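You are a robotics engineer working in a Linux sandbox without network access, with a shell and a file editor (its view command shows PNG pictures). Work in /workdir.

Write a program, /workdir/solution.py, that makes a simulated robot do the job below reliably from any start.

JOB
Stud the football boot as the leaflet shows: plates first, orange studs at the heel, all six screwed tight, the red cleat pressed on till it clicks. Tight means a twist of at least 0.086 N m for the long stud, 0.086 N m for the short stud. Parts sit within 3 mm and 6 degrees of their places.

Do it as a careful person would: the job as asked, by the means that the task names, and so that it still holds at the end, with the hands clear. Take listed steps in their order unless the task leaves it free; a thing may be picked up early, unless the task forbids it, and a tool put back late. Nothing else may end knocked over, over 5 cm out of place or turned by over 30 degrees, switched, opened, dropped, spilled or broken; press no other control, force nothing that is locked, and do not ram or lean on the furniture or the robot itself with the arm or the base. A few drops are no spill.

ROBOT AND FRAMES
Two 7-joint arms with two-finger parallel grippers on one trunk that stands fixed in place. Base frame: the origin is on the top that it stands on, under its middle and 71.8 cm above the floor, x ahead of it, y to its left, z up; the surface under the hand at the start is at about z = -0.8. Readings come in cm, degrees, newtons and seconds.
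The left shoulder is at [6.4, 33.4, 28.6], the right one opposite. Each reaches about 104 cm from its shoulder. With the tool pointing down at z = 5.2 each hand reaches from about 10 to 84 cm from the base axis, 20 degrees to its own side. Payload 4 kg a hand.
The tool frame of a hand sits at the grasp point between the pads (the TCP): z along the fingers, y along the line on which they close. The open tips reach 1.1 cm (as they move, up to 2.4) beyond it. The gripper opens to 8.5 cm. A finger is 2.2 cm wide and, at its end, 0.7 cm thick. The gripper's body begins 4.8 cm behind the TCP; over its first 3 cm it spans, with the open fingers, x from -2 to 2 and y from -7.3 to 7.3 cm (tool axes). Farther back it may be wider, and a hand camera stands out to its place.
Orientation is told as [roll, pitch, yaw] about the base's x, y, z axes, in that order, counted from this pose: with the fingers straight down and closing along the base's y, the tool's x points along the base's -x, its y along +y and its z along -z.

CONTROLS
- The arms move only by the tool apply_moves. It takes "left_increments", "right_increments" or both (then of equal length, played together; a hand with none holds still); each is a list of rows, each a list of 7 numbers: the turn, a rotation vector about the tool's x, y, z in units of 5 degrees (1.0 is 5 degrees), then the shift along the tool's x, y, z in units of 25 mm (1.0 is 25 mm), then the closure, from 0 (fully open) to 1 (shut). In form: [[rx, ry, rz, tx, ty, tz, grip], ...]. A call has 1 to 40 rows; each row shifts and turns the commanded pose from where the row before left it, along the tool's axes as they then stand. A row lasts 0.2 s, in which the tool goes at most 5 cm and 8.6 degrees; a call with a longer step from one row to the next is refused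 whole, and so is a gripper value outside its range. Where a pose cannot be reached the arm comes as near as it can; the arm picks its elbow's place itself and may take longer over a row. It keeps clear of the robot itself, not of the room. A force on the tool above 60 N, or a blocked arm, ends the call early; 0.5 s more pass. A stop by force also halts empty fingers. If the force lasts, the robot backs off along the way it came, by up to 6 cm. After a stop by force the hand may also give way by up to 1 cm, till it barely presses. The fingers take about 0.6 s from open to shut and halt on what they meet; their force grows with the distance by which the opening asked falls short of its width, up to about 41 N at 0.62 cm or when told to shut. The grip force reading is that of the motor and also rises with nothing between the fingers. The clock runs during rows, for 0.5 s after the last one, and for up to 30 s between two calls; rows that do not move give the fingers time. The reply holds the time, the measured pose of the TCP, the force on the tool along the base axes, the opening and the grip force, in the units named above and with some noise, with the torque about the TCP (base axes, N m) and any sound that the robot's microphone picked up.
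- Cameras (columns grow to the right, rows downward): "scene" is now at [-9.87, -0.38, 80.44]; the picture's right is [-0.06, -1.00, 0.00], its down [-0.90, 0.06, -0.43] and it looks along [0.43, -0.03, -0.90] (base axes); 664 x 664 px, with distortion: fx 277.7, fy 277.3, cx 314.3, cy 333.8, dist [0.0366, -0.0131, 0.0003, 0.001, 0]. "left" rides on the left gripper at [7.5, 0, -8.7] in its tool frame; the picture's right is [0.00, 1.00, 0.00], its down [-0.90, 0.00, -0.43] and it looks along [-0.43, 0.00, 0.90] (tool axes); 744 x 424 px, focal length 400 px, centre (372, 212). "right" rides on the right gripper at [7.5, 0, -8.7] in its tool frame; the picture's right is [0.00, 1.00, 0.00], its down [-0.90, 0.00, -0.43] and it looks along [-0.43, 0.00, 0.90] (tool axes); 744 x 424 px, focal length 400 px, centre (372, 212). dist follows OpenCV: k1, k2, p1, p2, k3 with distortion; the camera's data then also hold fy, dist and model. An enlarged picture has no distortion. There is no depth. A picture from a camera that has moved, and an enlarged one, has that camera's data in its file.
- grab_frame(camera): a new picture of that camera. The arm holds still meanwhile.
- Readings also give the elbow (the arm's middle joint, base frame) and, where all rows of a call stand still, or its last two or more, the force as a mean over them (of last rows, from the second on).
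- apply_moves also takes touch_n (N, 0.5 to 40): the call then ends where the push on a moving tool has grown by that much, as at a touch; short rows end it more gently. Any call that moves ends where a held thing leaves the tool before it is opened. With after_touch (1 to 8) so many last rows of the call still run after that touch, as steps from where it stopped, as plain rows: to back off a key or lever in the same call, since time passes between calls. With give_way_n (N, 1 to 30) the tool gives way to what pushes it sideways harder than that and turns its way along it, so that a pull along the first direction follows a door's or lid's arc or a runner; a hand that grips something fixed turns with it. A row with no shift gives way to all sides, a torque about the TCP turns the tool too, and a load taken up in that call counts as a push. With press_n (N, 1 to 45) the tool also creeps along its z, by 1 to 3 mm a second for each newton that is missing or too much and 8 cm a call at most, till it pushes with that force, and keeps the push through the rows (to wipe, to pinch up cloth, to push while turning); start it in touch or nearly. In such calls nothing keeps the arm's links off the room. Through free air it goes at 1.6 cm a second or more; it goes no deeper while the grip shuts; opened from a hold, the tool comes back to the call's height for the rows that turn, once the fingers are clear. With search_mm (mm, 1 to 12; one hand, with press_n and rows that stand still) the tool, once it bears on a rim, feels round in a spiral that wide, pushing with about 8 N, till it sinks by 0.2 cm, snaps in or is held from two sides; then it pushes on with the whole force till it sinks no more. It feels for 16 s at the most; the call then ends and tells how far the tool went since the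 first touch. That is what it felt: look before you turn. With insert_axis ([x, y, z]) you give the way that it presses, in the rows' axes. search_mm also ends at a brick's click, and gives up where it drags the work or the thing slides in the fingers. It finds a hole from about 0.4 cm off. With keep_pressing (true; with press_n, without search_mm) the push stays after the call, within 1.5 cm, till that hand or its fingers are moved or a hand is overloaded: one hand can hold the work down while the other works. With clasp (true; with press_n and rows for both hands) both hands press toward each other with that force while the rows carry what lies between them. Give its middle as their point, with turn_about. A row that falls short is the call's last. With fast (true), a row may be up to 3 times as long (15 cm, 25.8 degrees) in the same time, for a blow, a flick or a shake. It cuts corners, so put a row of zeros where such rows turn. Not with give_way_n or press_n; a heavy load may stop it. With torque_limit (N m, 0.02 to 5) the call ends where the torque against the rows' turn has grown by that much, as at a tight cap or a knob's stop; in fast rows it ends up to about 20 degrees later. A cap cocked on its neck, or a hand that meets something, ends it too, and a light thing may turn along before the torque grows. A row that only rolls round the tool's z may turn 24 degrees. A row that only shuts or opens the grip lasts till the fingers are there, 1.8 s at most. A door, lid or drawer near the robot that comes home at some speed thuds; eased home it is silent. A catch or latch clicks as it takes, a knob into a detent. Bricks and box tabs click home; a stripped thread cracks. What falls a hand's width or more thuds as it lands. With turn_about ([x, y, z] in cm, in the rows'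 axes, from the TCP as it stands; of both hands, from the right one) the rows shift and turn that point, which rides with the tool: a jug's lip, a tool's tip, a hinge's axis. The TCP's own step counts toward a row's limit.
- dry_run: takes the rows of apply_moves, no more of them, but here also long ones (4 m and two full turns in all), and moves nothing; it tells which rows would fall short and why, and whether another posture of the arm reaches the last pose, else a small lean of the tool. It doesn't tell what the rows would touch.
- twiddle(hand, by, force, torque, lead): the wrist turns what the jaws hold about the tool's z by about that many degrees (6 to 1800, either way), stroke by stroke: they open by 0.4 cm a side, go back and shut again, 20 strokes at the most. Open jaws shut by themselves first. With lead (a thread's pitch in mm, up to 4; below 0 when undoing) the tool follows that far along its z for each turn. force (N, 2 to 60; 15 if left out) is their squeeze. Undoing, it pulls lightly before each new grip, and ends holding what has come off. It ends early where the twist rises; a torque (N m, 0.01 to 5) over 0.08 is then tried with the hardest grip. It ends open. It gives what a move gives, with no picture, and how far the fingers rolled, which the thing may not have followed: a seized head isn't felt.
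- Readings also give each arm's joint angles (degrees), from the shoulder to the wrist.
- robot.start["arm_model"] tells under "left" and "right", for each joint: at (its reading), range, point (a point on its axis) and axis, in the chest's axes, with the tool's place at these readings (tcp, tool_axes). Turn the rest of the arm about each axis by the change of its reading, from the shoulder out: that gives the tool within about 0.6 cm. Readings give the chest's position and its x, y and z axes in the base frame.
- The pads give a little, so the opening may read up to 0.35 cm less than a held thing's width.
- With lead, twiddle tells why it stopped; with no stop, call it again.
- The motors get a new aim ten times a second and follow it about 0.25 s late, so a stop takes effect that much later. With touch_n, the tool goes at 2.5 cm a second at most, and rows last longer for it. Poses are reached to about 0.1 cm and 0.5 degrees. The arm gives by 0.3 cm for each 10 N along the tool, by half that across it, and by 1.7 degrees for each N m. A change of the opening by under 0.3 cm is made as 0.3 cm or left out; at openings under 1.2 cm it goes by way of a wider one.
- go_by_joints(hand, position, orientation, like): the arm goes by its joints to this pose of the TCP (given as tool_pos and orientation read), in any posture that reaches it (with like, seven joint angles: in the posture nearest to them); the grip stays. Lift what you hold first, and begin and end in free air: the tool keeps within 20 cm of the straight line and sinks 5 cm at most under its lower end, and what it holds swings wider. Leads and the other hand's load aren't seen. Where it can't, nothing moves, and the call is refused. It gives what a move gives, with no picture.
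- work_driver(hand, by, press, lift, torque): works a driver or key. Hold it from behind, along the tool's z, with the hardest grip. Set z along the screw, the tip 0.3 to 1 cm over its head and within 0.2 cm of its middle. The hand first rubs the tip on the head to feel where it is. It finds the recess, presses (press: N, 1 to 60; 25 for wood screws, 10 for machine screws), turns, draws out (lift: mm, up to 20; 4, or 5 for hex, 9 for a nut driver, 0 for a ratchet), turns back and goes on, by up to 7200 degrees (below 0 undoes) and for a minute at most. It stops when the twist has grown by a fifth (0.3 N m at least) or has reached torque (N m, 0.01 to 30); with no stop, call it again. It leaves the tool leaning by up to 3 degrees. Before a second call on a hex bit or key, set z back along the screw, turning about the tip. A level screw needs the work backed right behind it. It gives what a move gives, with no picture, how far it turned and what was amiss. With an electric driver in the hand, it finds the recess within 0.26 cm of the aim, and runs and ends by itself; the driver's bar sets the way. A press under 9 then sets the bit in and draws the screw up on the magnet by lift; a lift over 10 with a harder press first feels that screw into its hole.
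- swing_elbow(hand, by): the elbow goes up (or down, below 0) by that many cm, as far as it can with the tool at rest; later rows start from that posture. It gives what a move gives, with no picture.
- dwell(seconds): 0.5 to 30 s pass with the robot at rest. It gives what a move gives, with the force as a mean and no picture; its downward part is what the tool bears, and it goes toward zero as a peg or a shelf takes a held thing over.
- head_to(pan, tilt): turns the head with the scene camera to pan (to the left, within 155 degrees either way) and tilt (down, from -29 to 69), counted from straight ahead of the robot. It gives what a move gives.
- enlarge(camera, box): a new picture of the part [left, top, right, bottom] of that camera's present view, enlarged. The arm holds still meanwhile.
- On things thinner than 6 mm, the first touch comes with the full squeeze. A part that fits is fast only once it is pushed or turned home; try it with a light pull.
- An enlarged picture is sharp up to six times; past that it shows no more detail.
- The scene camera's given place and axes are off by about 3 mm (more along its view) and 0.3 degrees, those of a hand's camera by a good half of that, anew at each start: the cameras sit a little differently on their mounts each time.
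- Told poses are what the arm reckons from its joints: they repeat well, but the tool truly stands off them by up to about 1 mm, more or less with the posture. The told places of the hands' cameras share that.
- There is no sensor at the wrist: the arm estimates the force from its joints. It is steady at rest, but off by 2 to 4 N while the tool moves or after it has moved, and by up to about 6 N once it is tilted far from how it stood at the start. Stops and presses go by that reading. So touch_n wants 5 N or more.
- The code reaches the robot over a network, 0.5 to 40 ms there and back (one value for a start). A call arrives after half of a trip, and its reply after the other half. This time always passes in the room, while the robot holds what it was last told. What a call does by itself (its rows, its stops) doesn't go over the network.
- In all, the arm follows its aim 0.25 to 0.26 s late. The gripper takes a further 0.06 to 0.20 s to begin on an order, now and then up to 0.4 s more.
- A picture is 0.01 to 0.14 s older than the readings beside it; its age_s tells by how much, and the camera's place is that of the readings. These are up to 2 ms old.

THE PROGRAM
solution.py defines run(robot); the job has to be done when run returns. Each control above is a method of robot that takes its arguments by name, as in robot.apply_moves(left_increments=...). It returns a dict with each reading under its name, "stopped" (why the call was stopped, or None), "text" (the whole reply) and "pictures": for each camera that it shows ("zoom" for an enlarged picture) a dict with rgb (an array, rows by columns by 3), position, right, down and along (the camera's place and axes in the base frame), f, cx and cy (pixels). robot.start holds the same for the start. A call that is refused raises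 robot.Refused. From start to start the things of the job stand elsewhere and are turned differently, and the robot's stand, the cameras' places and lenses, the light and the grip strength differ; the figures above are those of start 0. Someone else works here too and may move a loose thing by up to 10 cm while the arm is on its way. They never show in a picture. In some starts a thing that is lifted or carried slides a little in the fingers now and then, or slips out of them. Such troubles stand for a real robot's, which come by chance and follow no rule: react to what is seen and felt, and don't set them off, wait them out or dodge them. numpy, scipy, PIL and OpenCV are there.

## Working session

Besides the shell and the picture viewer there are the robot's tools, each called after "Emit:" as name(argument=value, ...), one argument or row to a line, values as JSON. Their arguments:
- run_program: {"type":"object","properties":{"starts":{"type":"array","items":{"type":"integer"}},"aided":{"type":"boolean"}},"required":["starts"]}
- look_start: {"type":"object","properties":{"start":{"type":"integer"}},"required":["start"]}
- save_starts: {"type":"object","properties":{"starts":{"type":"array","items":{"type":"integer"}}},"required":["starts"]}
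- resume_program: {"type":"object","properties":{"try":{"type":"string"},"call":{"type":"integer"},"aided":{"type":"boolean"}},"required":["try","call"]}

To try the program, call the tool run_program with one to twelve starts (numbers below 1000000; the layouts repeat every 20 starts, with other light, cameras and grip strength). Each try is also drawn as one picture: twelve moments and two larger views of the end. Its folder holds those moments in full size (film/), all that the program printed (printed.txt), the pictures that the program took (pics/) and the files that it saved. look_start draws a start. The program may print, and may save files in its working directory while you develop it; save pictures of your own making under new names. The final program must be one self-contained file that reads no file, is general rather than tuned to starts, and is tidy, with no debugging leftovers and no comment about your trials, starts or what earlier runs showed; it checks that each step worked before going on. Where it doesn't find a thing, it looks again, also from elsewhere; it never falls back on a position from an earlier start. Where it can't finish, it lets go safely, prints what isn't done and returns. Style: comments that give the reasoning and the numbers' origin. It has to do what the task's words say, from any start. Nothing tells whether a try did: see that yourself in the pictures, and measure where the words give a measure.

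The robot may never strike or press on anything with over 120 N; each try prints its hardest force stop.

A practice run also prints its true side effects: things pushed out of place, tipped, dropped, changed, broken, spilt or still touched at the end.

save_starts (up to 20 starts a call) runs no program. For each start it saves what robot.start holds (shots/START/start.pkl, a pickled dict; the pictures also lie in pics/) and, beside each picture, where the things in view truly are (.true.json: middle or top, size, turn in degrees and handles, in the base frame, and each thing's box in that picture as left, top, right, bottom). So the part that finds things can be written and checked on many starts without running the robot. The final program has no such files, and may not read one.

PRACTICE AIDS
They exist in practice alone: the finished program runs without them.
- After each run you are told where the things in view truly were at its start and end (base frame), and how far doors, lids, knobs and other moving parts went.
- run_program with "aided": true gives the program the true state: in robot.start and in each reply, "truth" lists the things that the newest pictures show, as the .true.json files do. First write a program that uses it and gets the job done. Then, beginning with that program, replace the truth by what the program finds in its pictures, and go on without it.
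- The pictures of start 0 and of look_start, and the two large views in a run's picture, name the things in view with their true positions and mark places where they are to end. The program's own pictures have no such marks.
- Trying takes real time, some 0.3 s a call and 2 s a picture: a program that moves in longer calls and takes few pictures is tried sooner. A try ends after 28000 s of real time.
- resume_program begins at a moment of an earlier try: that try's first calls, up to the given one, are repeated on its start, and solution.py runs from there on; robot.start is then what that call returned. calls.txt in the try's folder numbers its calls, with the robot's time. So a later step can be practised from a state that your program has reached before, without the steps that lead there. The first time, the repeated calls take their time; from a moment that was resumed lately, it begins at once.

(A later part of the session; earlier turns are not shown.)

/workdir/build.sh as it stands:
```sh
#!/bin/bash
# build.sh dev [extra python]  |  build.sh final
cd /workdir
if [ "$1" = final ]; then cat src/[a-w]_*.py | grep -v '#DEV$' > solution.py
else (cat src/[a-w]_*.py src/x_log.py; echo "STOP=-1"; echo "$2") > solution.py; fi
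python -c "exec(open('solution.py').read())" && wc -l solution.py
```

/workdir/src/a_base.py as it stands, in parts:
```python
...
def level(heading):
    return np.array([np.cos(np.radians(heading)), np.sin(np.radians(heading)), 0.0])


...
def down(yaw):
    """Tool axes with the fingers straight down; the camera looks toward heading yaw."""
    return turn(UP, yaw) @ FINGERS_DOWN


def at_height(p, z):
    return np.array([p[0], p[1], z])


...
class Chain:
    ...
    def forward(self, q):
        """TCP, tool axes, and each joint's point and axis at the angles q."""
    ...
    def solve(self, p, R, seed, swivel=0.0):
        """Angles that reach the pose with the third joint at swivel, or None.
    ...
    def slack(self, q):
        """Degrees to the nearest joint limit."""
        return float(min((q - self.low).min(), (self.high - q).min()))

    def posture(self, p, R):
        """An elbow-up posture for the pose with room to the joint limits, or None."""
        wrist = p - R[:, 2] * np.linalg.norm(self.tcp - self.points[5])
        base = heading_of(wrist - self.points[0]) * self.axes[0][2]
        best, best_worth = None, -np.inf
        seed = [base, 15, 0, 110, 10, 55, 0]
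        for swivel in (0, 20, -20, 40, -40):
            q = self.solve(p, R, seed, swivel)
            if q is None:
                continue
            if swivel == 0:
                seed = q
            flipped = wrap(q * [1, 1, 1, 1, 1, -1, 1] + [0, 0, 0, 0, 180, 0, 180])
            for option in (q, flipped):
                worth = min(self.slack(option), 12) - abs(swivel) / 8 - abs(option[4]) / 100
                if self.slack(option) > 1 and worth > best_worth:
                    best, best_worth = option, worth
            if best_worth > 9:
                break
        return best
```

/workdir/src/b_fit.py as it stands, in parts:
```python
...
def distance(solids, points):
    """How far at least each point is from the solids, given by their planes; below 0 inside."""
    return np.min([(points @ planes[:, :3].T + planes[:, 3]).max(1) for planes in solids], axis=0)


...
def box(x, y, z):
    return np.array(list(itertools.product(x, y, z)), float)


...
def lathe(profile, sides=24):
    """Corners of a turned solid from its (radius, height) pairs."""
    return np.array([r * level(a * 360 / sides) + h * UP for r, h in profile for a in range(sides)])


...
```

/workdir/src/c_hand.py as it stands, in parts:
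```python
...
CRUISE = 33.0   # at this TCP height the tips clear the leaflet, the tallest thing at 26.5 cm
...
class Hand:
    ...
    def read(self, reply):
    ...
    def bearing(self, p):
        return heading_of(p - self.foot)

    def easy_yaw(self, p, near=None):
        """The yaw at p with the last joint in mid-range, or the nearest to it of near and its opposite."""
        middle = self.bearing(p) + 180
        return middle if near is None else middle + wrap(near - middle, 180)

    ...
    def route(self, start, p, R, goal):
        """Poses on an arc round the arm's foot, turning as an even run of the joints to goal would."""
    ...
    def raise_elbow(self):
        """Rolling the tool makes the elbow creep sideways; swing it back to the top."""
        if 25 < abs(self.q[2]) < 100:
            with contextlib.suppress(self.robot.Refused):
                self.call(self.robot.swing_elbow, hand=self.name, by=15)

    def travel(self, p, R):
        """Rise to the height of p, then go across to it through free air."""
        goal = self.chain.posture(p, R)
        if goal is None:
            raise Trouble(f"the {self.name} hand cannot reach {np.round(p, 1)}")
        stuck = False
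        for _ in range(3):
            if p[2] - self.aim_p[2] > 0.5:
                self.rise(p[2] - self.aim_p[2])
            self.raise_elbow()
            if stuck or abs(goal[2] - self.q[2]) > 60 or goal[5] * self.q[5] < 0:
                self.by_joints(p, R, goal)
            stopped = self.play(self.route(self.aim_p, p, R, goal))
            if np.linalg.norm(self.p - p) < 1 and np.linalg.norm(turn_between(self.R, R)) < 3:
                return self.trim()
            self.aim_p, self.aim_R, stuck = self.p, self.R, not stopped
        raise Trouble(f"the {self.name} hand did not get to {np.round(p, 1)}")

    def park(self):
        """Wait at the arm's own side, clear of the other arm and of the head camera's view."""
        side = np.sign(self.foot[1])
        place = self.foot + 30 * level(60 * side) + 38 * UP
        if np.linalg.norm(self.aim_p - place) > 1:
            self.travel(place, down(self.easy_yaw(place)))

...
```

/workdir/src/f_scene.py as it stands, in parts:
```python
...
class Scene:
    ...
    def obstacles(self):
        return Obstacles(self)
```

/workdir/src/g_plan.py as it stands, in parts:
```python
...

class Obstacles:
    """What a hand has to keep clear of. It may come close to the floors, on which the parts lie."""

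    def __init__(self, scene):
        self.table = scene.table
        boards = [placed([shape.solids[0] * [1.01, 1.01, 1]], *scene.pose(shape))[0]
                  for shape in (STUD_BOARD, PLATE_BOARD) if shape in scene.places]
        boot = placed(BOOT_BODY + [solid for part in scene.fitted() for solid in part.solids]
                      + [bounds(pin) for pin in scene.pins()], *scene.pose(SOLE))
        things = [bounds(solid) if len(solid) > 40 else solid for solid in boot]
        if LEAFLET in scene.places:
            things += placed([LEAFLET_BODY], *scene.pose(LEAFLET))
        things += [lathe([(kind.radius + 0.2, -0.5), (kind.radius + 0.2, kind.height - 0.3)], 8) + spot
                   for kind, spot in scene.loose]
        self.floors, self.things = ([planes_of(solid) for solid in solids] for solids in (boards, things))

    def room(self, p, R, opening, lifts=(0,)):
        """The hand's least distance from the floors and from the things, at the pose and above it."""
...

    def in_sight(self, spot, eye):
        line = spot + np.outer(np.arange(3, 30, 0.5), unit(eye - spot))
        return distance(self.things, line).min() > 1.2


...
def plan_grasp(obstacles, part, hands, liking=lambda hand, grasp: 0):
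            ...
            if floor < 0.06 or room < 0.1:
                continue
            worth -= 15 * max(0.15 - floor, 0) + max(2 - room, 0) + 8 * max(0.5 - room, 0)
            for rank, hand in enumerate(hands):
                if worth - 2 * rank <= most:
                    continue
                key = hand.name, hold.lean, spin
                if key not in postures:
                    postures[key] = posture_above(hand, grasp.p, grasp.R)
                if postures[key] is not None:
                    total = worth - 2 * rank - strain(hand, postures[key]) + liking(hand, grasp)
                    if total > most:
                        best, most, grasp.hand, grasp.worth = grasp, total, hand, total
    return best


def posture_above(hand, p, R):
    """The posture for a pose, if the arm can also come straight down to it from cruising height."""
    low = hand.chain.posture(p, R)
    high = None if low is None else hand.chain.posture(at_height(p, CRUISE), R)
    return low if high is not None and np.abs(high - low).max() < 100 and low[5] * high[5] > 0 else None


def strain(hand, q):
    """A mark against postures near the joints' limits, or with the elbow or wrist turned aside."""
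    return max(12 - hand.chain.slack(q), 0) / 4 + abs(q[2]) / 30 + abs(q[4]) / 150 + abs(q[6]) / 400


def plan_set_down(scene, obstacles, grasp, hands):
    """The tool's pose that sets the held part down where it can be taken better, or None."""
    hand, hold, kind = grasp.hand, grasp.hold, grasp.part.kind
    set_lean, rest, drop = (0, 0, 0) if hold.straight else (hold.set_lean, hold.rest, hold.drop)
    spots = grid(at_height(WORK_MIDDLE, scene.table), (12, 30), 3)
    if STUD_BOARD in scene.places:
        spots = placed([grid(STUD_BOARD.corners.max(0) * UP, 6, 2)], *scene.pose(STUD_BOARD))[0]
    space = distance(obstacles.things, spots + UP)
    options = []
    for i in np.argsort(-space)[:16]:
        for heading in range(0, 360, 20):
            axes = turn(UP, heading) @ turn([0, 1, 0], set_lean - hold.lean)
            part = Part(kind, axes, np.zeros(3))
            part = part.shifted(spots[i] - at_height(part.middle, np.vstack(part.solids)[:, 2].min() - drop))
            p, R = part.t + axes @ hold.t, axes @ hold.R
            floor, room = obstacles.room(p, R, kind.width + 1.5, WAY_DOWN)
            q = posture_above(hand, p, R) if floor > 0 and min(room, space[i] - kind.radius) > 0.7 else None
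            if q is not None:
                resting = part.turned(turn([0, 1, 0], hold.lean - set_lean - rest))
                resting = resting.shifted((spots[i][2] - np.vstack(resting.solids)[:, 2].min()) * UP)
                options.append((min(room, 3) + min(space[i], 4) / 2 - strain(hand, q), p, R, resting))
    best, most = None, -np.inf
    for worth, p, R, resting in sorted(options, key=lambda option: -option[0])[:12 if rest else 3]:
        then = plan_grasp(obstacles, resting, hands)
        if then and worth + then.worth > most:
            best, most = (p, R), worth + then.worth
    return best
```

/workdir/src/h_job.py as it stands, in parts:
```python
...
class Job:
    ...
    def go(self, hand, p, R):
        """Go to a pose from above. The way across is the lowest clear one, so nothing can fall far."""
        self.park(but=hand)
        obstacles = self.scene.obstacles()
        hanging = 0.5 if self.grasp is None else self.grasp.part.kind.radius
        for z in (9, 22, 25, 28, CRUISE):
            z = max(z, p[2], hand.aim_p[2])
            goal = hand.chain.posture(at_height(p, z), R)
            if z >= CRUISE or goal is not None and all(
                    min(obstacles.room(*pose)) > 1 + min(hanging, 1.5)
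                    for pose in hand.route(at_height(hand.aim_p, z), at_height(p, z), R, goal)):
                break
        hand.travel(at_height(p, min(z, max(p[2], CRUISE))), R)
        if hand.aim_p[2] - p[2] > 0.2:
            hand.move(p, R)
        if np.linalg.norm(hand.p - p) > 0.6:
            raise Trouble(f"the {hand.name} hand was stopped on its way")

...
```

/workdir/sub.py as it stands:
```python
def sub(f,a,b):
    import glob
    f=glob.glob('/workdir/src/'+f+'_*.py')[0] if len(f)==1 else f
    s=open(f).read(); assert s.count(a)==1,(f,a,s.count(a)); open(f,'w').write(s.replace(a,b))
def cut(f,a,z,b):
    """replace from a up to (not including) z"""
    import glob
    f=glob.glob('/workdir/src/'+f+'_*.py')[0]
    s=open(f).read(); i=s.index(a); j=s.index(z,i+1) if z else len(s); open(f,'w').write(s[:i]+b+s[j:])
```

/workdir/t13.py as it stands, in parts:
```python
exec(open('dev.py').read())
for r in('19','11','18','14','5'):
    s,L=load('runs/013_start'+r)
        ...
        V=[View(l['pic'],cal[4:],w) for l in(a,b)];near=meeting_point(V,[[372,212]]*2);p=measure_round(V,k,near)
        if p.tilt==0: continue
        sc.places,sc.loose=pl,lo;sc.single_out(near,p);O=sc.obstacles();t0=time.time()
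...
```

```bash
cd /workdir && python - <<'E'
from sub import *
sub('a','''            if best_worth > 9:
                break
        return best
''','''            if best_worth > 6:
                break
        return best

    def lifted(self, q, p, R, z):
        """The posture that q at the pose turns into as the tool rises straight to z, or None."""
        for height in np.linspace(p[2], z, int(abs(z - p[2]) / 8) + 2)[1:]:
            before, q = q, None if q is None else self.solve(at_height(p, height), R, q, q[2])
            if q is None or self.slack(q) < 1 or np.abs(q - before).max() > 50:
                return None
        return q
''')
sub('a',"worth = min(self.slack(option), 12) - abs(swivel) / 8 - abs(option[4]) / 100","worth = min(self.slack(option), 8) - abs(swivel) / 10 - 3 * (option[5] < 0)")
sub('c','''    def travel(self, p, R):
        """Rise to the height of p, then go across to it through free air."""
        goal = self.chain.posture(p, R)
''','''    def travel(self, p, R, goal):
        """Rise to the height of p, then go across to it through free air, into the posture goal."""
''')
sub('c','''            self.travel(place, down(self.easy_yaw(place)))''','''            R = down(self.easy_yaw(place))
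            self.travel(place, R, self.chain.posture(place, R))''')
cut('g','def posture_above','def strain','')
sub('g','''    def in_sight(''','''    def posture(self, hand, p, R):
        """The posture for a pose, if the arm can come straight down to it with its forearm clear."""
        q = hand.chain.posture(p, R)
        if hand.chain.lifted(q, p, R, CRUISE) is None:
            return None
        joints = hand.chain.forward(q)[2]
        return q if distance(self.things, np.linspace(joints[3], joints[5], 10)).min() > FOREARM else None

    def in_sight(''')
sub('g','''        self.floors, self.things =''','''        things += ROBOT_BODY
        self.floors, self.things =''')
sub('g','''class Obstacles:''','''# The head's pole with its foot, and the feet of the arms.
ROBOT_BODY = [box([-8, 8], [-5, 5], [0, 16]), box([-14, 3], [-4, 4], [0, 90])] \\
    + [lathe([(6.5, 0), (6.5, 36)], 8) + [6.4, y, 0] for y in (-33.4, 33.4)]
FOREARM = 7.0   # its radius, with some room


class Obstacles:''')
s=open('src/g_plan.py').read().replace('posture_above(hand','obstacles.posture(hand');open('src/g_plan.py','w').write(s)
sub('g','abs(q[6]) / 400','abs(q[6]) / 400 + 2 * (q[5] < 0)')
sub('g','[:12 if rest else 3]','[:40:5] if rest else sorted(options, key=lambda option: -option[0])[:3]')
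cut('g','    for worth, p, R, resting in sorted','        then =','''    options.sort(key=lambda option: -option[0])
    for worth, p, R, resting in options[:30:5] if rest else options[:3]:
''')
cut('h','        hanging = 0.5','        if hand.aim_p[2] - p[2] > 0.2','''        posture = hand.chain.posture(p, R)
        for z in (9, 22, 25, 28, CRUISE):
            z = max(z, p[2], min(hand.aim_p[2], CRUISE))
            start, goal = at_height(hand.aim_p, max(z, hand.aim_p[2])), hand.chain.lifted(posture, p, R, z)
            if z >= CRUISE or goal is not None and all(
                    min(obstacles.room(*pose)) > 1.6 for pose in hand.route(start, at_height(p, z), R, goal)):
                break
        hand.travel(at_height(p, z), R, goal)
''')
E
sed -i 's/J.scene.survey();print.*/J.scene.survey();print(r)/; s/if p.tilt==0: continue/if p.tilt<1: continue/' t13.py; python t13.py; ./build.sh dev "STOP=4"
```

```text
19
   long stud [ 21.196 -28.566   0.773] 91 [ 0.267 -0.963 -0.024] low 0.02 right w5.1 [-0.176  0.637 -0.751] 50 (0, 50, 0.25) 2.7 [0.127 2.535] 2.0 (array([ 35.156, -14.21 ,   3.02 ]), array([-0.133, -0.754, -0.643])) 4.1
   long stud [ 39.717 -10.398   0.719] 90 [ 0.986  0.164 -0.001] low -0.06 right w1.5 [-0.172 -0.029 -0.985] -80 (-90, 10, 0.0) 2.7 [0.08  1.349] 2.0 (array([ 34.399, -15.72 ,   3.864]), array([-0.163,  0.059, -0.985])) 11.8
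   short stud [ 36.744 -29.906   0.664] 180 [ 0.006  0.004 -1.   ] low 0.03 right w2.1 [ 0.053 -0.494 -0.868] 150 (90, 60, 0.0) 2.7 [0.179 2.114] 2.3 None 3.1
   red cleat [ 40.946 -15.942   0.866] 148 [ 0.526  0.054 -0.849] low 0.02 right w-0.2 [-0.104 -0.178 -0.978] -140 (-90, -40, 0.0) 3.16 [0.169 0.703] 4.4 (array([ 35.29 , -16.208,   3.499]), array([-0.112, -0.633, -0.766])) 14.9
11
   long stud [ 19.44  -30.77    0.774] 89 [0.959 0.283 0.022] low -0.10 left w9.7 [-0.461 -0.136 -0.877] 60 (0, 60, 0.01) 2.7 [0.146 2.907] 0.5 None 1.9
   long stud [ 39.906 -10.502   0.763] 90 [1.    0.029 0.007] low -0.10 right w2.7 [ 0.007  0.    -1.   ] -90 (-90, 0, 0.0) 2.7 [0.255 1.375] 2.1 (array([ 34.661, -11.398,   3.63 ]), array([ 0.,  0., -1.])) 13.8
18
   red cleat [ 38.694 -19.245   0.816] 31 [ 0.51  -0.039  0.859] low -0.01 right w9.0 [-0.187  0.014 -0.982] -20 (0, -20, 0.0) 3.16 [0.215 0.759] 2.1 (array([ 28.46 , -24.136,   2.985]), array([-0.321, -0.117, -0.94 ])) 6.5
14
   short stud [ 38.901 -30.081   0.91 ] 37 [ 0.013 -0.598  0.802] low -0.01 right w18.7 [-0.013  0.598 -0.802] 0 True 2.7 [0.16  1.696] 0.0 
5
   long stud [ 42.802 -19.323   0.348] 89 [ 0.999 -0.05   0.012] low -0.12 right w2.6 [ 0.012 -0.001 -1.   ] -90 (-90, 0, 0.0) 2.7 [0.204 0.608] 2.6 (array([ 37.001, -15.539,   3.03 ]), array([ 0.,  0., -1.])) 11.6
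1746 solution.py
```

Emit:
run_program(
  starts=[0,1,3],
  aided=true,
)

```text
start 0: the program ran to its end; ended at 13 s after 3 calls; force stops 0; side effects: none; picture: runs/014_start0/film.png
truly, at the start (base frame, cm): football boot middle [24.5, 0.4, 7.2], turned -93.0 degrees; black stud plate middle [27.9, 19.7, 1.7], turned -85.0 degrees; blue stud plate middle [32.1, 28.2, 1.7], turned -85.0 degrees; green stud plate middle [22.2, 27.3, 1.7], turned -85.0 degrees; long stud middle [31.8, -38.3, 0.2], turned -147.0 degrees; long stud middle [39.3, -16.7, 1.0], turned 30.0 degrees; short stud middle [29.4, -23.5, 0.7], turned 149.0 degrees; short stud middle [38.2, -29.5, 0.7], turned -85.0 degrees; short stud middle [25.2, -18.6, 0.7], turned -85.0 degrees; short stud middle [33.1, -22.3, 0.7], turned -43.0 degrees; centre cleat middle [38.9, -25.7, 0.8], turned 40.0 degrees; football boot leaflet middle [55.2, -23.8, 12.4], turned -85.0 degrees; sticker middle [37.0, 4.0, -0.8], turned -75.0 degrees
truly, at the end (base frame, cm): football boot middle [24.5, 0.4, 7.2], turned -93.0 degrees; black stud plate middle [27.9, 19.7, 1.7], turned -85.0 degrees; blue stud plate middle [32.1, 28.2, 1.7], turned -85.0 degrees; green stud plate middle [22.2, 27.3, 1.7], turned -85.0 degrees; long stud middle [31.8, -38.3, 0.2], turned -147.0 degrees; long stud middle [39.3, -16.7, 1.0], turned 30.0 degrees; short stud middle [29.4, -23.5, 0.7], turned 149.0 degrees; short stud middle [38.2, -29.5, 0.7], turned -85.0 degrees; short stud middle [25.2, -18.6, 0.7], turned -85.0 degrees; short stud middle [33.1, -22.3, 0.7], turned -43.0 degrees; centre cleat middle [38.9, -25.7, 0.8], turned 40.0 degrees; sponge middle [28.3, 56.6, 0.8];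 nail brush middle [36.1, 57.6, 0.9], turned -85.0 degrees; black tin lid middle [17.3, 37.7, 0.8], turned -88.0 degrees; black polish tin middle [17.3, 37.7, 0.1], turned -88.0 degrees; right trainer middle [38.7, 41.2, 3.9], turned -24.0 degrees
h+'_tool_pos'],r[h+'_orientation'],'F',r[h+'_force'],'g',r[h+'_finger_gap'],r[h+'_gripper_force'],'q',np.round(r[h+'_joint angles']).astype(int).tolist(),s.near(np.array(r[h+'_tool_pos'])-[0,0,2]),extra or ''])).replace(', ',','))
                                                                                                                                                                                                                                                                                                                          ~~~~~~^^^^^^^^^^^^^^^^^^^^^^^^^^^^^^^^^^^^
  File "solution.py", line 1714, in near
    t=min(s.truth,key=lambda t:np.linalg.norm(t['centre']-p)); return '%s %s y%s t%s'%(t['name'][:5],t['centre'],t['yaw'],t['tilt'])
                                                                                                                 ~^^^^^^^
KeyError: 'yaw'

clock 13.1 real 13 cpu 0

start 1: the program ran to its end; ended at 8 s after 2 calls; force stops 0; side effects: none; picture: runs/014_start1/film.png
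truly, at the start (base frame, cm): football boot middle [23.5, 3.2, 7.6], turned -85.0 degrees; black stud plate middle [26.3, 21.7, 2.0], turned -88.0 degrees; blue stud plate middle [31.1, 29.9, 2.0], turned -88.0 degrees; green stud plate middle [21.1, 29.5, 2.0], turned -88.0 degrees; long stud middle [27.6, -34.8, 0.5], turned -16.0 degrees; long stud middle [34.1, -14.6, 1.3], turned -85.0 degrees; short stud middle [23.0, -18.9, 1.0], turned -18.0 degrees; short stud middle [38.5, -31.6, 0.3], turned 170.0 degrees; short stud middle [25.4, -13.6, 1.0], turned 153.0 degrees; short stud middle [28.6, -21.1, 1.0], turned -85.0 degrees; centre cleat middle [33.5, -23.3, 1.1], turned -170.0 degrees; football boot leaflet middle [51.6, -24.3, 12.7], turned -87.0 degrees; right insole middle [58.7, 20.3, 0.1], turned 11.0 degrees; left insole middle [58.1, 21.1, -0.3], turned 13.0 degrees; insole ball middle [67.5, 22.2, 0.1], turned to -0.0 degrees (shut -50.0, open 65.0); insole ball middle [67.0, 23.0, -0.3], turned to -0.0 degrees (shut -50.0, open 65.0)
truly, at the end (base frame, cm): football boot middle [23.5, 3.2, 7.6], turned -85.0 degrees; black stud plate middle [26.3, 21.7, 2.0], turned -88.0 degrees; blue stud plate middle [31.1, 29.9, 2.0], turned -88.0 degrees; green stud plate middle [21.1, 29.5, 2.0], turned -88.0 degrees; long stud middle [27.6, -34.8, 0.5], turned -16.0 degrees; long stud middle [34.1, -14.6, 1.3], turned -85.0 degrees; short stud middle [23.0, -18.9, 1.0], turned -18.0 degrees; short stud middle [38.5, -31.6, 0.3], turned 170.0 degrees; short stud middle [25.4, -13.6, 1.0], turned 153.0 degrees; short stud middle [28.6, -21.1, 1.0], turned -85.0 degrees; centre cleat middle [33.5, -23.3, 1.1], turned -170.0 degrees; football boot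 leaflet middle [51.6, -24.3, 12.7], turned -87.0 degrees; sponge middle [25.6, 59.7, 1.1]; nail brush middle [33.3, 60.6, 1.2], turned -85.0 degrees; black tin lid middle [15.7, 41.0, 1.2], turned -105.0 degrees; right trainer middle [35.8, 44.1, 4.3], turned -24.0 degrees
truly, parts that move: insole ball turns from -50 (shut) to 65 (open) degrees: -0 at the start, -0 to -0 on the way, -0 at the end; insole ball turns from -50 (shut) to 65 (open) degrees: -0 at the start, -0 to -0 on the way, -0 at the end; insole ball turns from -50 (shut) to 65 (open) degrees: -0 at the start, -0 to -0 on the way, -0 at the end; lamp head turns from 0 (shut) to 30 (open) degrees: 0.1 at the start, 0.1 to 0.1 on the way, 0.1 at the end
h+'_tool_pos'],r[h+'_orientation'],'F',r[h+'_force'],'g',r[h+'_finger_gap'],r[h+'_gripper_force'],'q',np.round(r[h+'_joint angles']).astype(int).tolist(),s.near(np.array(r[h+'_tool_pos'])-[0,0,2]),extra or ''])).replace(', ',','))
                                                                                                                                                                                                                                                                                                                          ~~~~~~^^^^^^^^^^^^^^^^^^^^^^^^^^^^^^^^^^^^
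  File "solution.py", line 1714, in near
    t=min(s.truth,key=lambda t:np.linalg.norm(t['centre']-p)); return '%s %s y%s t%s'%(t['name'][:5],t['centre'],t['yaw'],t['tilt'])
                                                                                                                 ~^^^^^^^
KeyError: 'yaw'

clock 8.3 real 8 cpu 0

start 3: the program ran to its end; ended at 72 s after 34 calls; force stops 0; side effects: none; picture: runs/014_start3/film.png
truly, at the start (base frame, cm): football boot middle [20.4, 4.6, 7.5], turned -92.0 degrees; black stud plate middle [23.4, 22.9, 2.0], turned -88.0 degrees; blue stud plate middle [28.2, 31.0, 2.0], turned -88.0 degrees; green stud plate middle [18.2, 30.7, 2.0], turned -88.0 degrees; long stud middle [21.6, -30.5, 1.2], turned 52.0 degrees; long stud middle [30.6, -14.9, 1.2], turned -88.0 degrees; short stud middle [23.2, -25.3, 1.0], turned 136.0 degrees; short stud middle [30.3, -30.2, 1.0], turned -159.0 degrees; short stud middle [21.5, -14.7, 1.0], turned -14.0 degrees; short stud middle [26.1, -20.2, 1.0], turned -146.0 degrees; centre cleat middle [33.8, -20.5, 1.0], turned -77.0 degrees; football boot leaflet middle [47.4, -18.1, 12.7], turned -90.0 degrees; right insole middle [57.0, 18.6, 0.0], turned 8.0 degrees; left insole middle [56.5, 19.5, -0.4], turned 10.0 degrees; insole ball middle [66.0, 20.1, 0.0], turned to -0.0 degrees (shut -50.0, open 65.0); insole ball middle [65.5, 20.9, -0.4], turned to -0.0 degrees (shut -50.0, open 65.0)
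truly, at the end (base frame, cm): football boot middle [20.4, 4.6, 7.5], turned -92.0 degrees; black stud plate middle [23.4, 22.9, 2.0], turned -88.0 degrees; blue stud plate middle [28.2, 31.0, 2.0], turned -88.0 degrees; green stud plate middle [18.2, 30.7, 2.0], turned -88.0 degrees; long stud middle [21.6, -30.5, 1.2], turned 52.0 degrees; long stud middle [30.6, -14.9, 1.2], turned -88.0 degrees; short stud middle [23.2, -25.3, 1.0], turned 136.0 degrees; short stud middle [30.3, -30.2, 1.0], turned -159.0 degrees; short stud middle [21.5, -14.7, 1.0], turned -14.0 degrees; short stud middle [26.1, -20.2, 1.0], turned -146.0 degrees; centre cleat middle [33.8, -20.5, 1.0], turned -77.0 degrees; sponge middle [25.8, 59.5, 1.0]; nail brush middle [34.8, 60.4, 1.1], turned -88.0 degrees; right trainer middle [35.4, 43.6, 4.2], turned -27.0 degrees; lamp head middle [61.9, 47.0, 33.8], turned to 0.1 degrees (shut 0.0, open 30.0)
truly, parts that move: insole ball turns from -50 (shut) to 65 (open) degrees: -0 at the start, -0 to -0 on the way, -0 at the end; insole ball turns from -50 (shut) to 65 (open) degrees: -0 at the start, -0 to -0 on the way, -0 at the end; lamp head turns from 0 (shut) to 30 (open) degrees: 0.1 at the start, 0.1 to 0.1 on the way, 0.1 at the end; insole ball turns from -50 (shut) to 65 (open) degrees: -0 at the start, -0 to -0 on the way, -0 at the end
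h+'_tool_pos'],r[h+'_orientation'],'F',r[h+'_force'],'g',r[h+'_finger_gap'],r[h+'_gripper_force'],'q',np.round(r[h+'_joint angles']).astype(int).tolist(),s.near(np.array(r[h+'_tool_pos'])-[0,0,2]),extra or ''])).replace(', ',','))
                                                                                                                                                                                                                                                                                                                          ~~~~~~^^^^^^^^^^^^^^^^^^^^^^^^^^^^^^^^^^^^
  File "solution.py", line 1714, in near
    t=min(s.truth,key=lambda t:np.linalg.norm(t['centre']-p)); return '%s %s y%s t%s'%(t['name'][:5],t['centre'],t['yaw'],t['tilt'])
                                                                                                                 ~^^^^^^^
KeyError: 'yaw'

clock 71.5 real 85 cpu 13
```

```bash
cd /workdir && sed -i "s/t\['yaw'\],t\['tilt'\])/t.get('yaw'),t.get('tilt'))/" src/x_log.py; cat runs/014_start3/notes.txt | cut -c1-250; cut -c1-170 runs/014_start3/trace.txt | grep -v "enlarge\|grab"
```

```text
2 1s TEXT ['right hand out of reach, approached as far as the arm can: row 1']
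8 17s find 739 [ 20. 5.81 14.55 267.81] 0.82
8 17s find 255 [ 37.53 -17.87 -0.5 0.42] 1.0
8 17s find 272 [ 24.52 -20.85 -0.5 2.23] 0.97
8 17s find 248 [22.73 26.72 -0.5 1.99] 0.92
11 17s TEXT ['right hand out of reach, approached as far as the arm can: row 1']
13 33s find 739 [ 20.52 6.15 14.55 267.13] 0.7
24 49s pin [ 20.41 5.88 14.38 267.76] [-0.11 -0.28 0. 0.63] [0.55]
26 53s pin [ 20.31 5.73 14.38 267.74] [-0.1 -0.14 0. -0.02] [0.63]
27 53s TEXT ['right hand out of reach, approached as far as the arm can: row 1']
29 58s pin [ 20.4 5.62 14.38 268.16] [ 0.09 -0.12 0. 0.42] [0.55]
32 64s pin [ 20.35 5.79 14.38 267.71] [-0.05 0.17 0. -0.45] [0.83]
32 64s cal right [ 20.44 5.79 14.38 267.53 0.11 -0.15 0.22 -0.17 -0.06 0.09] [0.86 0.87 0.78 0.89]
1 1.1 apply r 3  [46.81,-41.75,37.98] [0.0,-0.1,-0.1] F [0.8,1.2,-0.5] g 8.52 0.1 q [32,21,67,78,-20,93,-148] footb [47.4,-18.1,12.7] y-90.0 t0 
2 3.0 swing r 0  [46.83,-41.74,37.99] [0.0,-0.2,-0.1] F [0.4,0.4,-0.4] g 8.52 0.1 q [14,15,36,78,-9,90,-159] footb [47.4,-18.1,12.7] y-90.0 t0 ['right hand out of reach,a
3 7.3 apply r 19  [20.9,-59.0,37.95] [-0.1,-0.1,120.2] F [1.8,2.6,-1.9] g 8.52 0.0 q [-19,-4,39,96,2,87,-2] long  [21.6,-30.5,1.2] y52.0 t0 
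4 8.2 apply l 2  [53.74,7.58,38.03] [0.0,0.0,-0.1] F [0.6,0.2,-0.4] g 8.52 0.1 q [19,35,-22,47,13,100,145] footb [47.4,-18.1,12.7] y-90.0 t0 
5 15.5 apply l 34  [20.96,58.92,37.98] [0.1,0.0,-120.0] F [2.7,-0.3,0.7] g 8.52 0.0 q [-30,-3,29,96,2,87,-2] bar o [14.1,58.1,1.8] y-84.0 t0 
6 16.6 head_ r 0  [20.95,-58.99,37.95] [-0.1,-0.1,120.2] F [1.6,2.8,-1.8] g 8.52 0.0 q [-19,-4,39,96,2,87,-2] long  [21.6,-30.5,1.2] y52.0 t0 
11 27.8 swing r 0  [20.95,-59.0,37.95] [-0.1,-0.1,120.2] F [1.7,2.8,-1.6] g 8.52 0.1 q [-19,-4,39,96,2,87,-2] long  [21.6,-30.5,1.2] y52.0 t0 ['right hand out of reach,ap
12 33.3 apply r 25  [26.86,5.59,35.96] [0.1,-0.2,177.7] F [0.4,0.8,-1.1] g 8.52 0.0 q [52,18,-14,76,4,87,-68] footb [20.4,4.6,7.5] y-92.0 t0 
14 34.6 apply r 4  [20.73,9.98,32.92] [0.2,-0.2,177.1] F [2.1,0.5,-0.2] g 8.52 0.1 q [60,21,-16,77,5,83,-79] footb [20.4,4.6,7.5] y-92.0 t0 
15 36.4 apply r 6  [20.78,9.91,20.93] [-0.1,0.2,177.1] F [0.8,0.9,0.7] g 8.52 0.0 q [61,26,-15,93,7,62,-80] footb [20.4,4.6,7.5] y-92.0 t0 
16 37.9 apply r 2  [20.78,9.9,20.93] [-0.2,0.2,177.1] F [0.8,0.9,0.7] g 0.0 32.2 q [61,26,-15,93,7,62,-80] footb [20.4,4.6,7.5] y-92.0 t0 
17 38.8 apply r 2  [20.69,9.92,18.41] [-0.1,0.2,177.1] F [1.0,1.1,-1.3] g 0.0 31.7 q [61,28,-14,96,8,58,-81] footb [20.4,4.6,7.5] y-92.0 t0 
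18 42.5 apply r 22 {'touch_n': 7.0} [20.72,10.03,16.73] [-0.2,0.1,177.1] F [3.3,1.5,0.8] g 0.0 31.9 q [61,29,-14,97,8,55,-81] footb [20.4,4.6,7.4] y-92.0 t0 ['touch']
19 43.9 apply r 15 {'touch_n': 7.0} [20.73,9.98,16.75] [-0.2,0.1,177.1] F [2.0,1.0,-1.2] g 0.0 32.5 q [61,29,-14,97,8,55,-81] footb [20.4,4.6,7.4] y-92.0 t0 ['touch']
20 45.0 apply r 3  [20.75,9.97,21.72] [-0.2,0.2,177.1] F [1.0,0.3,-2.0] g 0.0 31.8 q [61,25,-15,92,7,63,-80] footb [20.4,4.6,7.5] y-92.0 t0 
21 46.7 apply r 2  [20.75,9.98,21.7] [-0.2,0.2,177.1] F [0.9,0.3,-2.0] g 8.52 0.0 q [61,25,-15,92,7,63,-80] footb [20.4,4.6,7.5] y-92.0 t0 
22 47.7 apply r 2  [20.73,9.91,24.32] [-0.2,0.2,177.1] F [0.8,1.8,-2.2] g 8.52 0.2 q [61,24,-15,90,6,67,-80] footb [20.4,4.6,7.5] y-92.0 t0 
23 49.2 apply r 5  [21.39,3.61,24.36] [0.0,0.2,148.8] F [0.6,1.6,-1.1] g 8.52 0.0 q [60,16,-9,100,3,64,-101] footb [20.4,4.6,7.5] y-92.0 t0 
25 52.9 apply r 15  [20.73,4.95,24.31] [0.2,-0.1,-111.3] F [0.9,0.6,-1.0] g 8.52 0.0 q [48,20,-28,98,10,65,-10] footb [20.4,4.6,7.5] y-92.0 t0 
27 54.9 swing r 0  [20.72,4.95,24.34] [0.2,0.0,-111.3] F [1.1,0.8,-2.3] g 8.52 0.2 q [68,17,0,98,0,64,0] footb [20.4,4.6,7.5] y-92.0 t0 ['right hand out of reach,approach
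28 58.4 apply r 15  [19.17,3.99,24.29] [0.3,0.0,-11.3] F [1.2,1.5,-0.5] g 8.52 0.1 q [57,16,-17,101,5,64,93] footb [20.4,4.6,7.5] y-92.0 t0 
30 60.7 apply r 8  [19.15,3.93,42.38] [0.3,0.0,-11.3] F [0.8,1.7,-0.8] g 8.52 0.1 q [56,12,-19,73,4,96,95] footb [20.4,4.6,7.5] y-92.0 t0 
31 64.2 apply r 15  [23.86,12.67,42.34] [0.1,0.1,-111.2] F [1.4,0.6,-0.7] g 8.52 0.1 q [69,26,0,52,0,102,0] footb [20.4,4.6,7.5] y-92.0 t0 
33 70.7 apply r 29  [20.91,-58.93,37.89] [-0.1,-0.1,119.8] F [2.0,0.6,-0.5] g 8.52 0.2 q [-8,-5,48,96,4,87,-4] long  [21.6,-30.5,1.2] y52.0 t0 
```

```bash
cd /workdir && python - <<'E'
from sub import *
sub('c','30 * level(60 * side)','42 * level(45 * side)')
sub('c','''        if 25 < abs(self.q[2]) < 100:
''','''        joints = self.chain.forward(self.q)[2]
        if abs((joints[3] - self.foot) @ level(self.bearing(joints[5]) + 90)) > 6:
''')
sub('c','abs(goal[2] - self.q[2]) > 60','abs(goal[2] - self.q[2]) > 80')
sub('g','for i in np.argsort(-space)[:16]:','for i in np.flatnonzero(space > min(kind.radius + 2, 0.8 * space.max())):')
sub('g','UP, 6, 2)]','UP, 6, 3)]')
sub('g','(12, 30), 3)','(10, 30), 10)')
E
sed -i "s/for r in('19','11','18','14','5')/for r in('19','11')/" t13.py; python t13.py; ./build.sh dev "STOP=4"
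```

```text
19
   long stud [ 21.196 -28.566   0.773] 91 [ 0.267 -0.963 -0.024] low 0.02 right w5.1 [-0.176  0.637 -0.751] 50 (0, 50, 0.25) 2.7 [0.127 2.535] 2.0 (array([ 32.735, -13.5  ,   3.02 ]), array([-0.383,  0.663, -0.643])) 3.7
   long stud [ 39.717 -10.398   0.719] 90 [ 0.986  0.164 -0.001] low -0.06 right w1.5 [-0.172 -0.029 -0.985] -80 (-90, 10, 0.0) 2.7 [0.08  1.349] 1.9 (array([ 35.134, -14.72 ,   3.864]), array([ 0.163,  0.059, -0.985])) 10.5
   short stud [ 36.744 -29.906   0.664] 180 [ 0.006  0.004 -1.   ] low 0.03 right w2.1 [ 0.053 -0.494 -0.868] 150 (90, 60, 0.0) 2.7 [0.179 2.114] 2.2 (array([ 35.203, -25.816,   2.866]), array([-0.15 ,  0.853, -0.5  ])) 3.5
   red cleat [ 40.946 -15.942   0.866] 148 [ 0.526  0.054 -0.849] low 0.02 right w-0.2 [-0.104 -0.178 -0.978] -140 (-90, -40, 0.0) 3.16 [0.169 0.703] 4.1 (array([ 35.29 , -16.208,   3.499]), array([-0.112, -0.633, -0.766])) 11.8
11
   long stud [ 19.44  -30.77    0.774] 89 [0.959 0.283 0.022] low -0.10 left w9.7 [-0.461 -0.136 -0.877] 60 (0, 60, 0.01) 2.7 [0.146 2.907] 0.5 None 1.2
   long stud [ 39.906 -10.502   0.763] 90 [1.    0.029 0.007] low -0.10 right w2.7 [ 0.007  0.    -1.   ] -90 (-90, 0, 0.0) 2.7 [0.255 1.375] 2.0 (array([ 34.661, -11.398,   3.63 ]), array([ 0.,  0., -1.])) 11.6
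1747 solution.py
```

Emit:
run_program(
  starts=[0,3],
  aided=true,
)

```text
start 0: the program ran to its end; ended at 286 s after 154 calls; force stops 2, the hardest at 60 N; side effects: boot plate ball is still touched; picture: runs/015_start0/film.png
truly, at the start (base frame, cm): football boot middle [24.5, 0.4, 7.2], turned -93.0 degrees; black stud plate middle [27.9, 19.7, 1.7], turned -85.0 degrees; blue stud plate middle [32.1, 28.2, 1.7], turned -85.0 degrees; green stud plate middle [22.2, 27.3, 1.7], turned -85.0 degrees; long stud middle [31.8, -38.3, 0.2], turned -147.0 degrees; long stud middle [39.3, -16.7, 1.0], turned 30.0 degrees; short stud middle [29.4, -23.5, 0.7], turned 149.0 degrees; short stud middle [38.2, -29.5, 0.7], turned -85.0 degrees; short stud middle [25.2, -18.6, 0.7], turned -85.0 degrees; short stud middle [33.1, -22.3, 0.7], turned -43.0 degrees; centre cleat middle [38.9, -25.7, 0.8], turned 40.0 degrees; football boot leaflet middle [55.2, -23.8, 12.4], turned -85.0 degrees; sticker middle [37.0, 4.0, -0.8], turned -75.0 degrees
truly, at the end (base frame, cm): football boot middle [24.5, 0.4, 7.2], turned -93.0 degrees; black stud plate middle [27.9, 19.7, 1.7], turned -85.0 degrees; blue stud plate middle [24.3, -2.7, 17.2], turned -93.0 degrees; green stud plate middle [24.0, -8.3, 14.7], turned -93.0 degrees; long stud middle [31.8, -38.3, 0.2], turned -147.0 degrees; long stud middle [39.3, -16.7, 1.0], turned 30.0 degrees; short stud middle [29.4, -23.5, 0.7], turned 149.0 degrees; short stud middle [38.2, -29.5, 0.7], turned -85.0 degrees; short stud middle [25.2, -18.6, 0.7], turned -85.0 degrees; short stud middle [33.1, -22.3, 0.7], turned -43.0 degrees; centre cleat middle [38.9, -25.7, 0.8], turned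 40.0 degrees; sticker middle [37.0, 4.0, -0.8], turned -75.0 degrees; boot stud board middle [31.7, -24.1, -0.4], turned -85.0 degrees; stud plate board middle [27.5, 23.7, 0.2], turned -85.0 degrees; football boot leaflet middle [55.2, -23.8, 12.4], turned -85.0 degrees; right desk drawer middle [9.3, -24.5, -10.3], slid to 0.0 (shut 0.0, open 26.0)
truly, parts that move: lamp head turns from 0 (shut) to 30 (open) degrees: 0.1 at the start, 0.1 to 0.1 on the way, 0.1 at the end; lamp switch turns from 0 (shut) to 60 (open) degrees: 60 at the start, 60 to 60 on the way, 60 at the end; right desk drawer slides from 0 (shut) to 260 (open) mm: 0 at the start, 0 to 0 on the way, 0 at the end; left desk drawer slides from 0 (shut) to 260 (open) mm: 0 at the start, 0 to 0 on the way, 0 at the end
Trouble: the right hand did not get to [22.2 27.3 33. ]
Trouble: the blue plate did not go on
lution.py", line 1663, in fit
    hand = self.put_on(site, self.fetch(site))
  File "solution.py", line 1581, in put_on
    raise Trouble(f"the {kind.name} did not go on")
<run_path>.Trouble: the blue plate did not go on

During handling of the above exception, another exception occurred:

Traceback (most recent call last):
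  File "solution.py", line 1740, in run
    try: _run(robot)
         ~~~~^^^^^^^
  File "solution.py", line 1702, in run
    Job(robot).run()
    ~~~~~~~~~~~~~~^^
  File "solution.py", line 1696, in run
    self.persist(self.fit, site)
    ~~~~~~~~~~~~^^^^^^^^^^^^^^^^
  File "solution.py", line 1689, in persist
    self.make_safe()
    ~~~~~~~~~~~~~~^^
  File "solution.py", line 1677, in make_safe
    self.set_down(pose)
    ~~~~~~~~~~~~~^^^^^^
  File "solution.py", line 1497, in set_down
    p, R = pose
    ^^^^
TypeError: cannot unpack non-iterable NoneType object

clock 286.3 real 344 cpu 26

start 3: the program ran to its end; ended at 447 s after 235 calls; force stops 2, the hardest at 60 N; side effects: none; picture: runs/015_start3/film.png
truly, at the start (base frame, cm): football boot middle [20.4, 4.6, 7.5], turned -92.0 degrees; black stud plate middle [23.4, 22.9, 2.0], turned -88.0 degrees; blue stud plate middle [28.2, 31.0, 2.0], turned -88.0 degrees; green stud plate middle [18.2, 30.7, 2.0], turned -88.0 degrees; long stud middle [21.6, -30.5, 1.2], turned 52.0 degrees; long stud middle [30.6, -14.9, 1.2], turned -88.0 degrees; short stud middle [23.2, -25.3, 1.0], turned 136.0 degrees; short stud middle [30.3, -30.2, 1.0], turned -159.0 degrees; short stud middle [21.5, -14.7, 1.0], turned -14.0 degrees; short stud middle [26.1, -20.2, 1.0], turned -146.0 degrees; centre cleat middle [33.8, -20.5, 1.0], turned -77.0 degrees; football boot leaflet middle [47.4, -18.1, 12.7], turned -90.0 degrees; right insole middle [57.0, 18.6, 0.0], turned 8.0 degrees; left insole middle [56.5, 19.5, -0.4], turned 10.0 degrees; insole ball middle [66.0, 20.1, 0.0], turned to -0.0 degrees (shut -50.0, open 65.0); insole ball middle [65.5, 20.9, -0.4], turned to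 -0.0 degrees (shut -50.0, open 65.0)
truly, at the end (base frame, cm): football boot middle [20.4, 4.6, 7.5], turned -92.0 degrees; black stud plate middle [20.6, 13.5, 15.0], turned -92.0 degrees; blue stud plate middle [28.2, 31.0, 2.0], turned -88.0 degrees; green stud plate middle [18.2, 30.7, 2.0], turned -88.0 degrees; long stud middle [21.6, -30.5, 1.2], turned 52.0 degrees; long stud middle [30.6, -14.9, 1.2], turned -88.0 degrees; short stud middle [23.2, -25.3, 1.0], turned 136.0 degrees; short stud middle [30.3, -30.2, 1.0], turned -159.0 degrees; short stud middle [21.5, -14.7, 1.0], turned -14.0 degrees; short stud middle [26.1, -20.2, 1.0], turned -146.0 degrees; centre cleat middle [20.4, 5.8, 15.2], turned 129.0 degrees; lamp head middle [61.9, 47.0, 33.8], turned to 0.1 degrees (shut 0.0, open 30.0); lamp switch middle [67.0, 49.3, 41.1], turned to 60.0 degrees (shut 0.0, open 60.0); nail brush middle [34.8, 60.4, 1.1], turned -88.0 degrees; sponge middle [25.8, 59.5, 1.0]; wash bowl middle [51.8, 54.4, 3.9], turned -88.0 degrees
truly, parts that move: insole ball turns from -50 (shut) to 65 (open) degrees: -0 at the start, -0 to -0 on the way, -0 at the end; insole ball turns from -50 (shut) to 65 (open) degrees: -0 at the start, -0 to -0 on the way, -0 at the end; lamp head turns from 0 (shut) to 30 (open) degrees: 0.1 at the start, 0.1 to 0.1 on the way, 0.1 at the end; insole ball turns from -50 (shut) to 65 (open) degrees: -0 at the start, -0 to -0 on the way, -0 at the end; lamp switch turns from 0 (shut) to 60 (open) degrees: 60 at the start, 60 to 60 on the way, 60 at the end; right desk drawer slides from 0 (shut) to 260 (open) mm: 0 at the start, 0 to 0 on the way, 0 at the end
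Trouble: the fingers cannot get at the green plate
Trouble: the fingers cannot get at the green plate
Trouble: the fingers cannot get at the blue plate
Trouble: the fingers cannot get at the blue plate
Trouble: no loose long stud is to be seen
Trouble: no loose long stud is to be seen
clock 447.4 real 567 cpu 42
```

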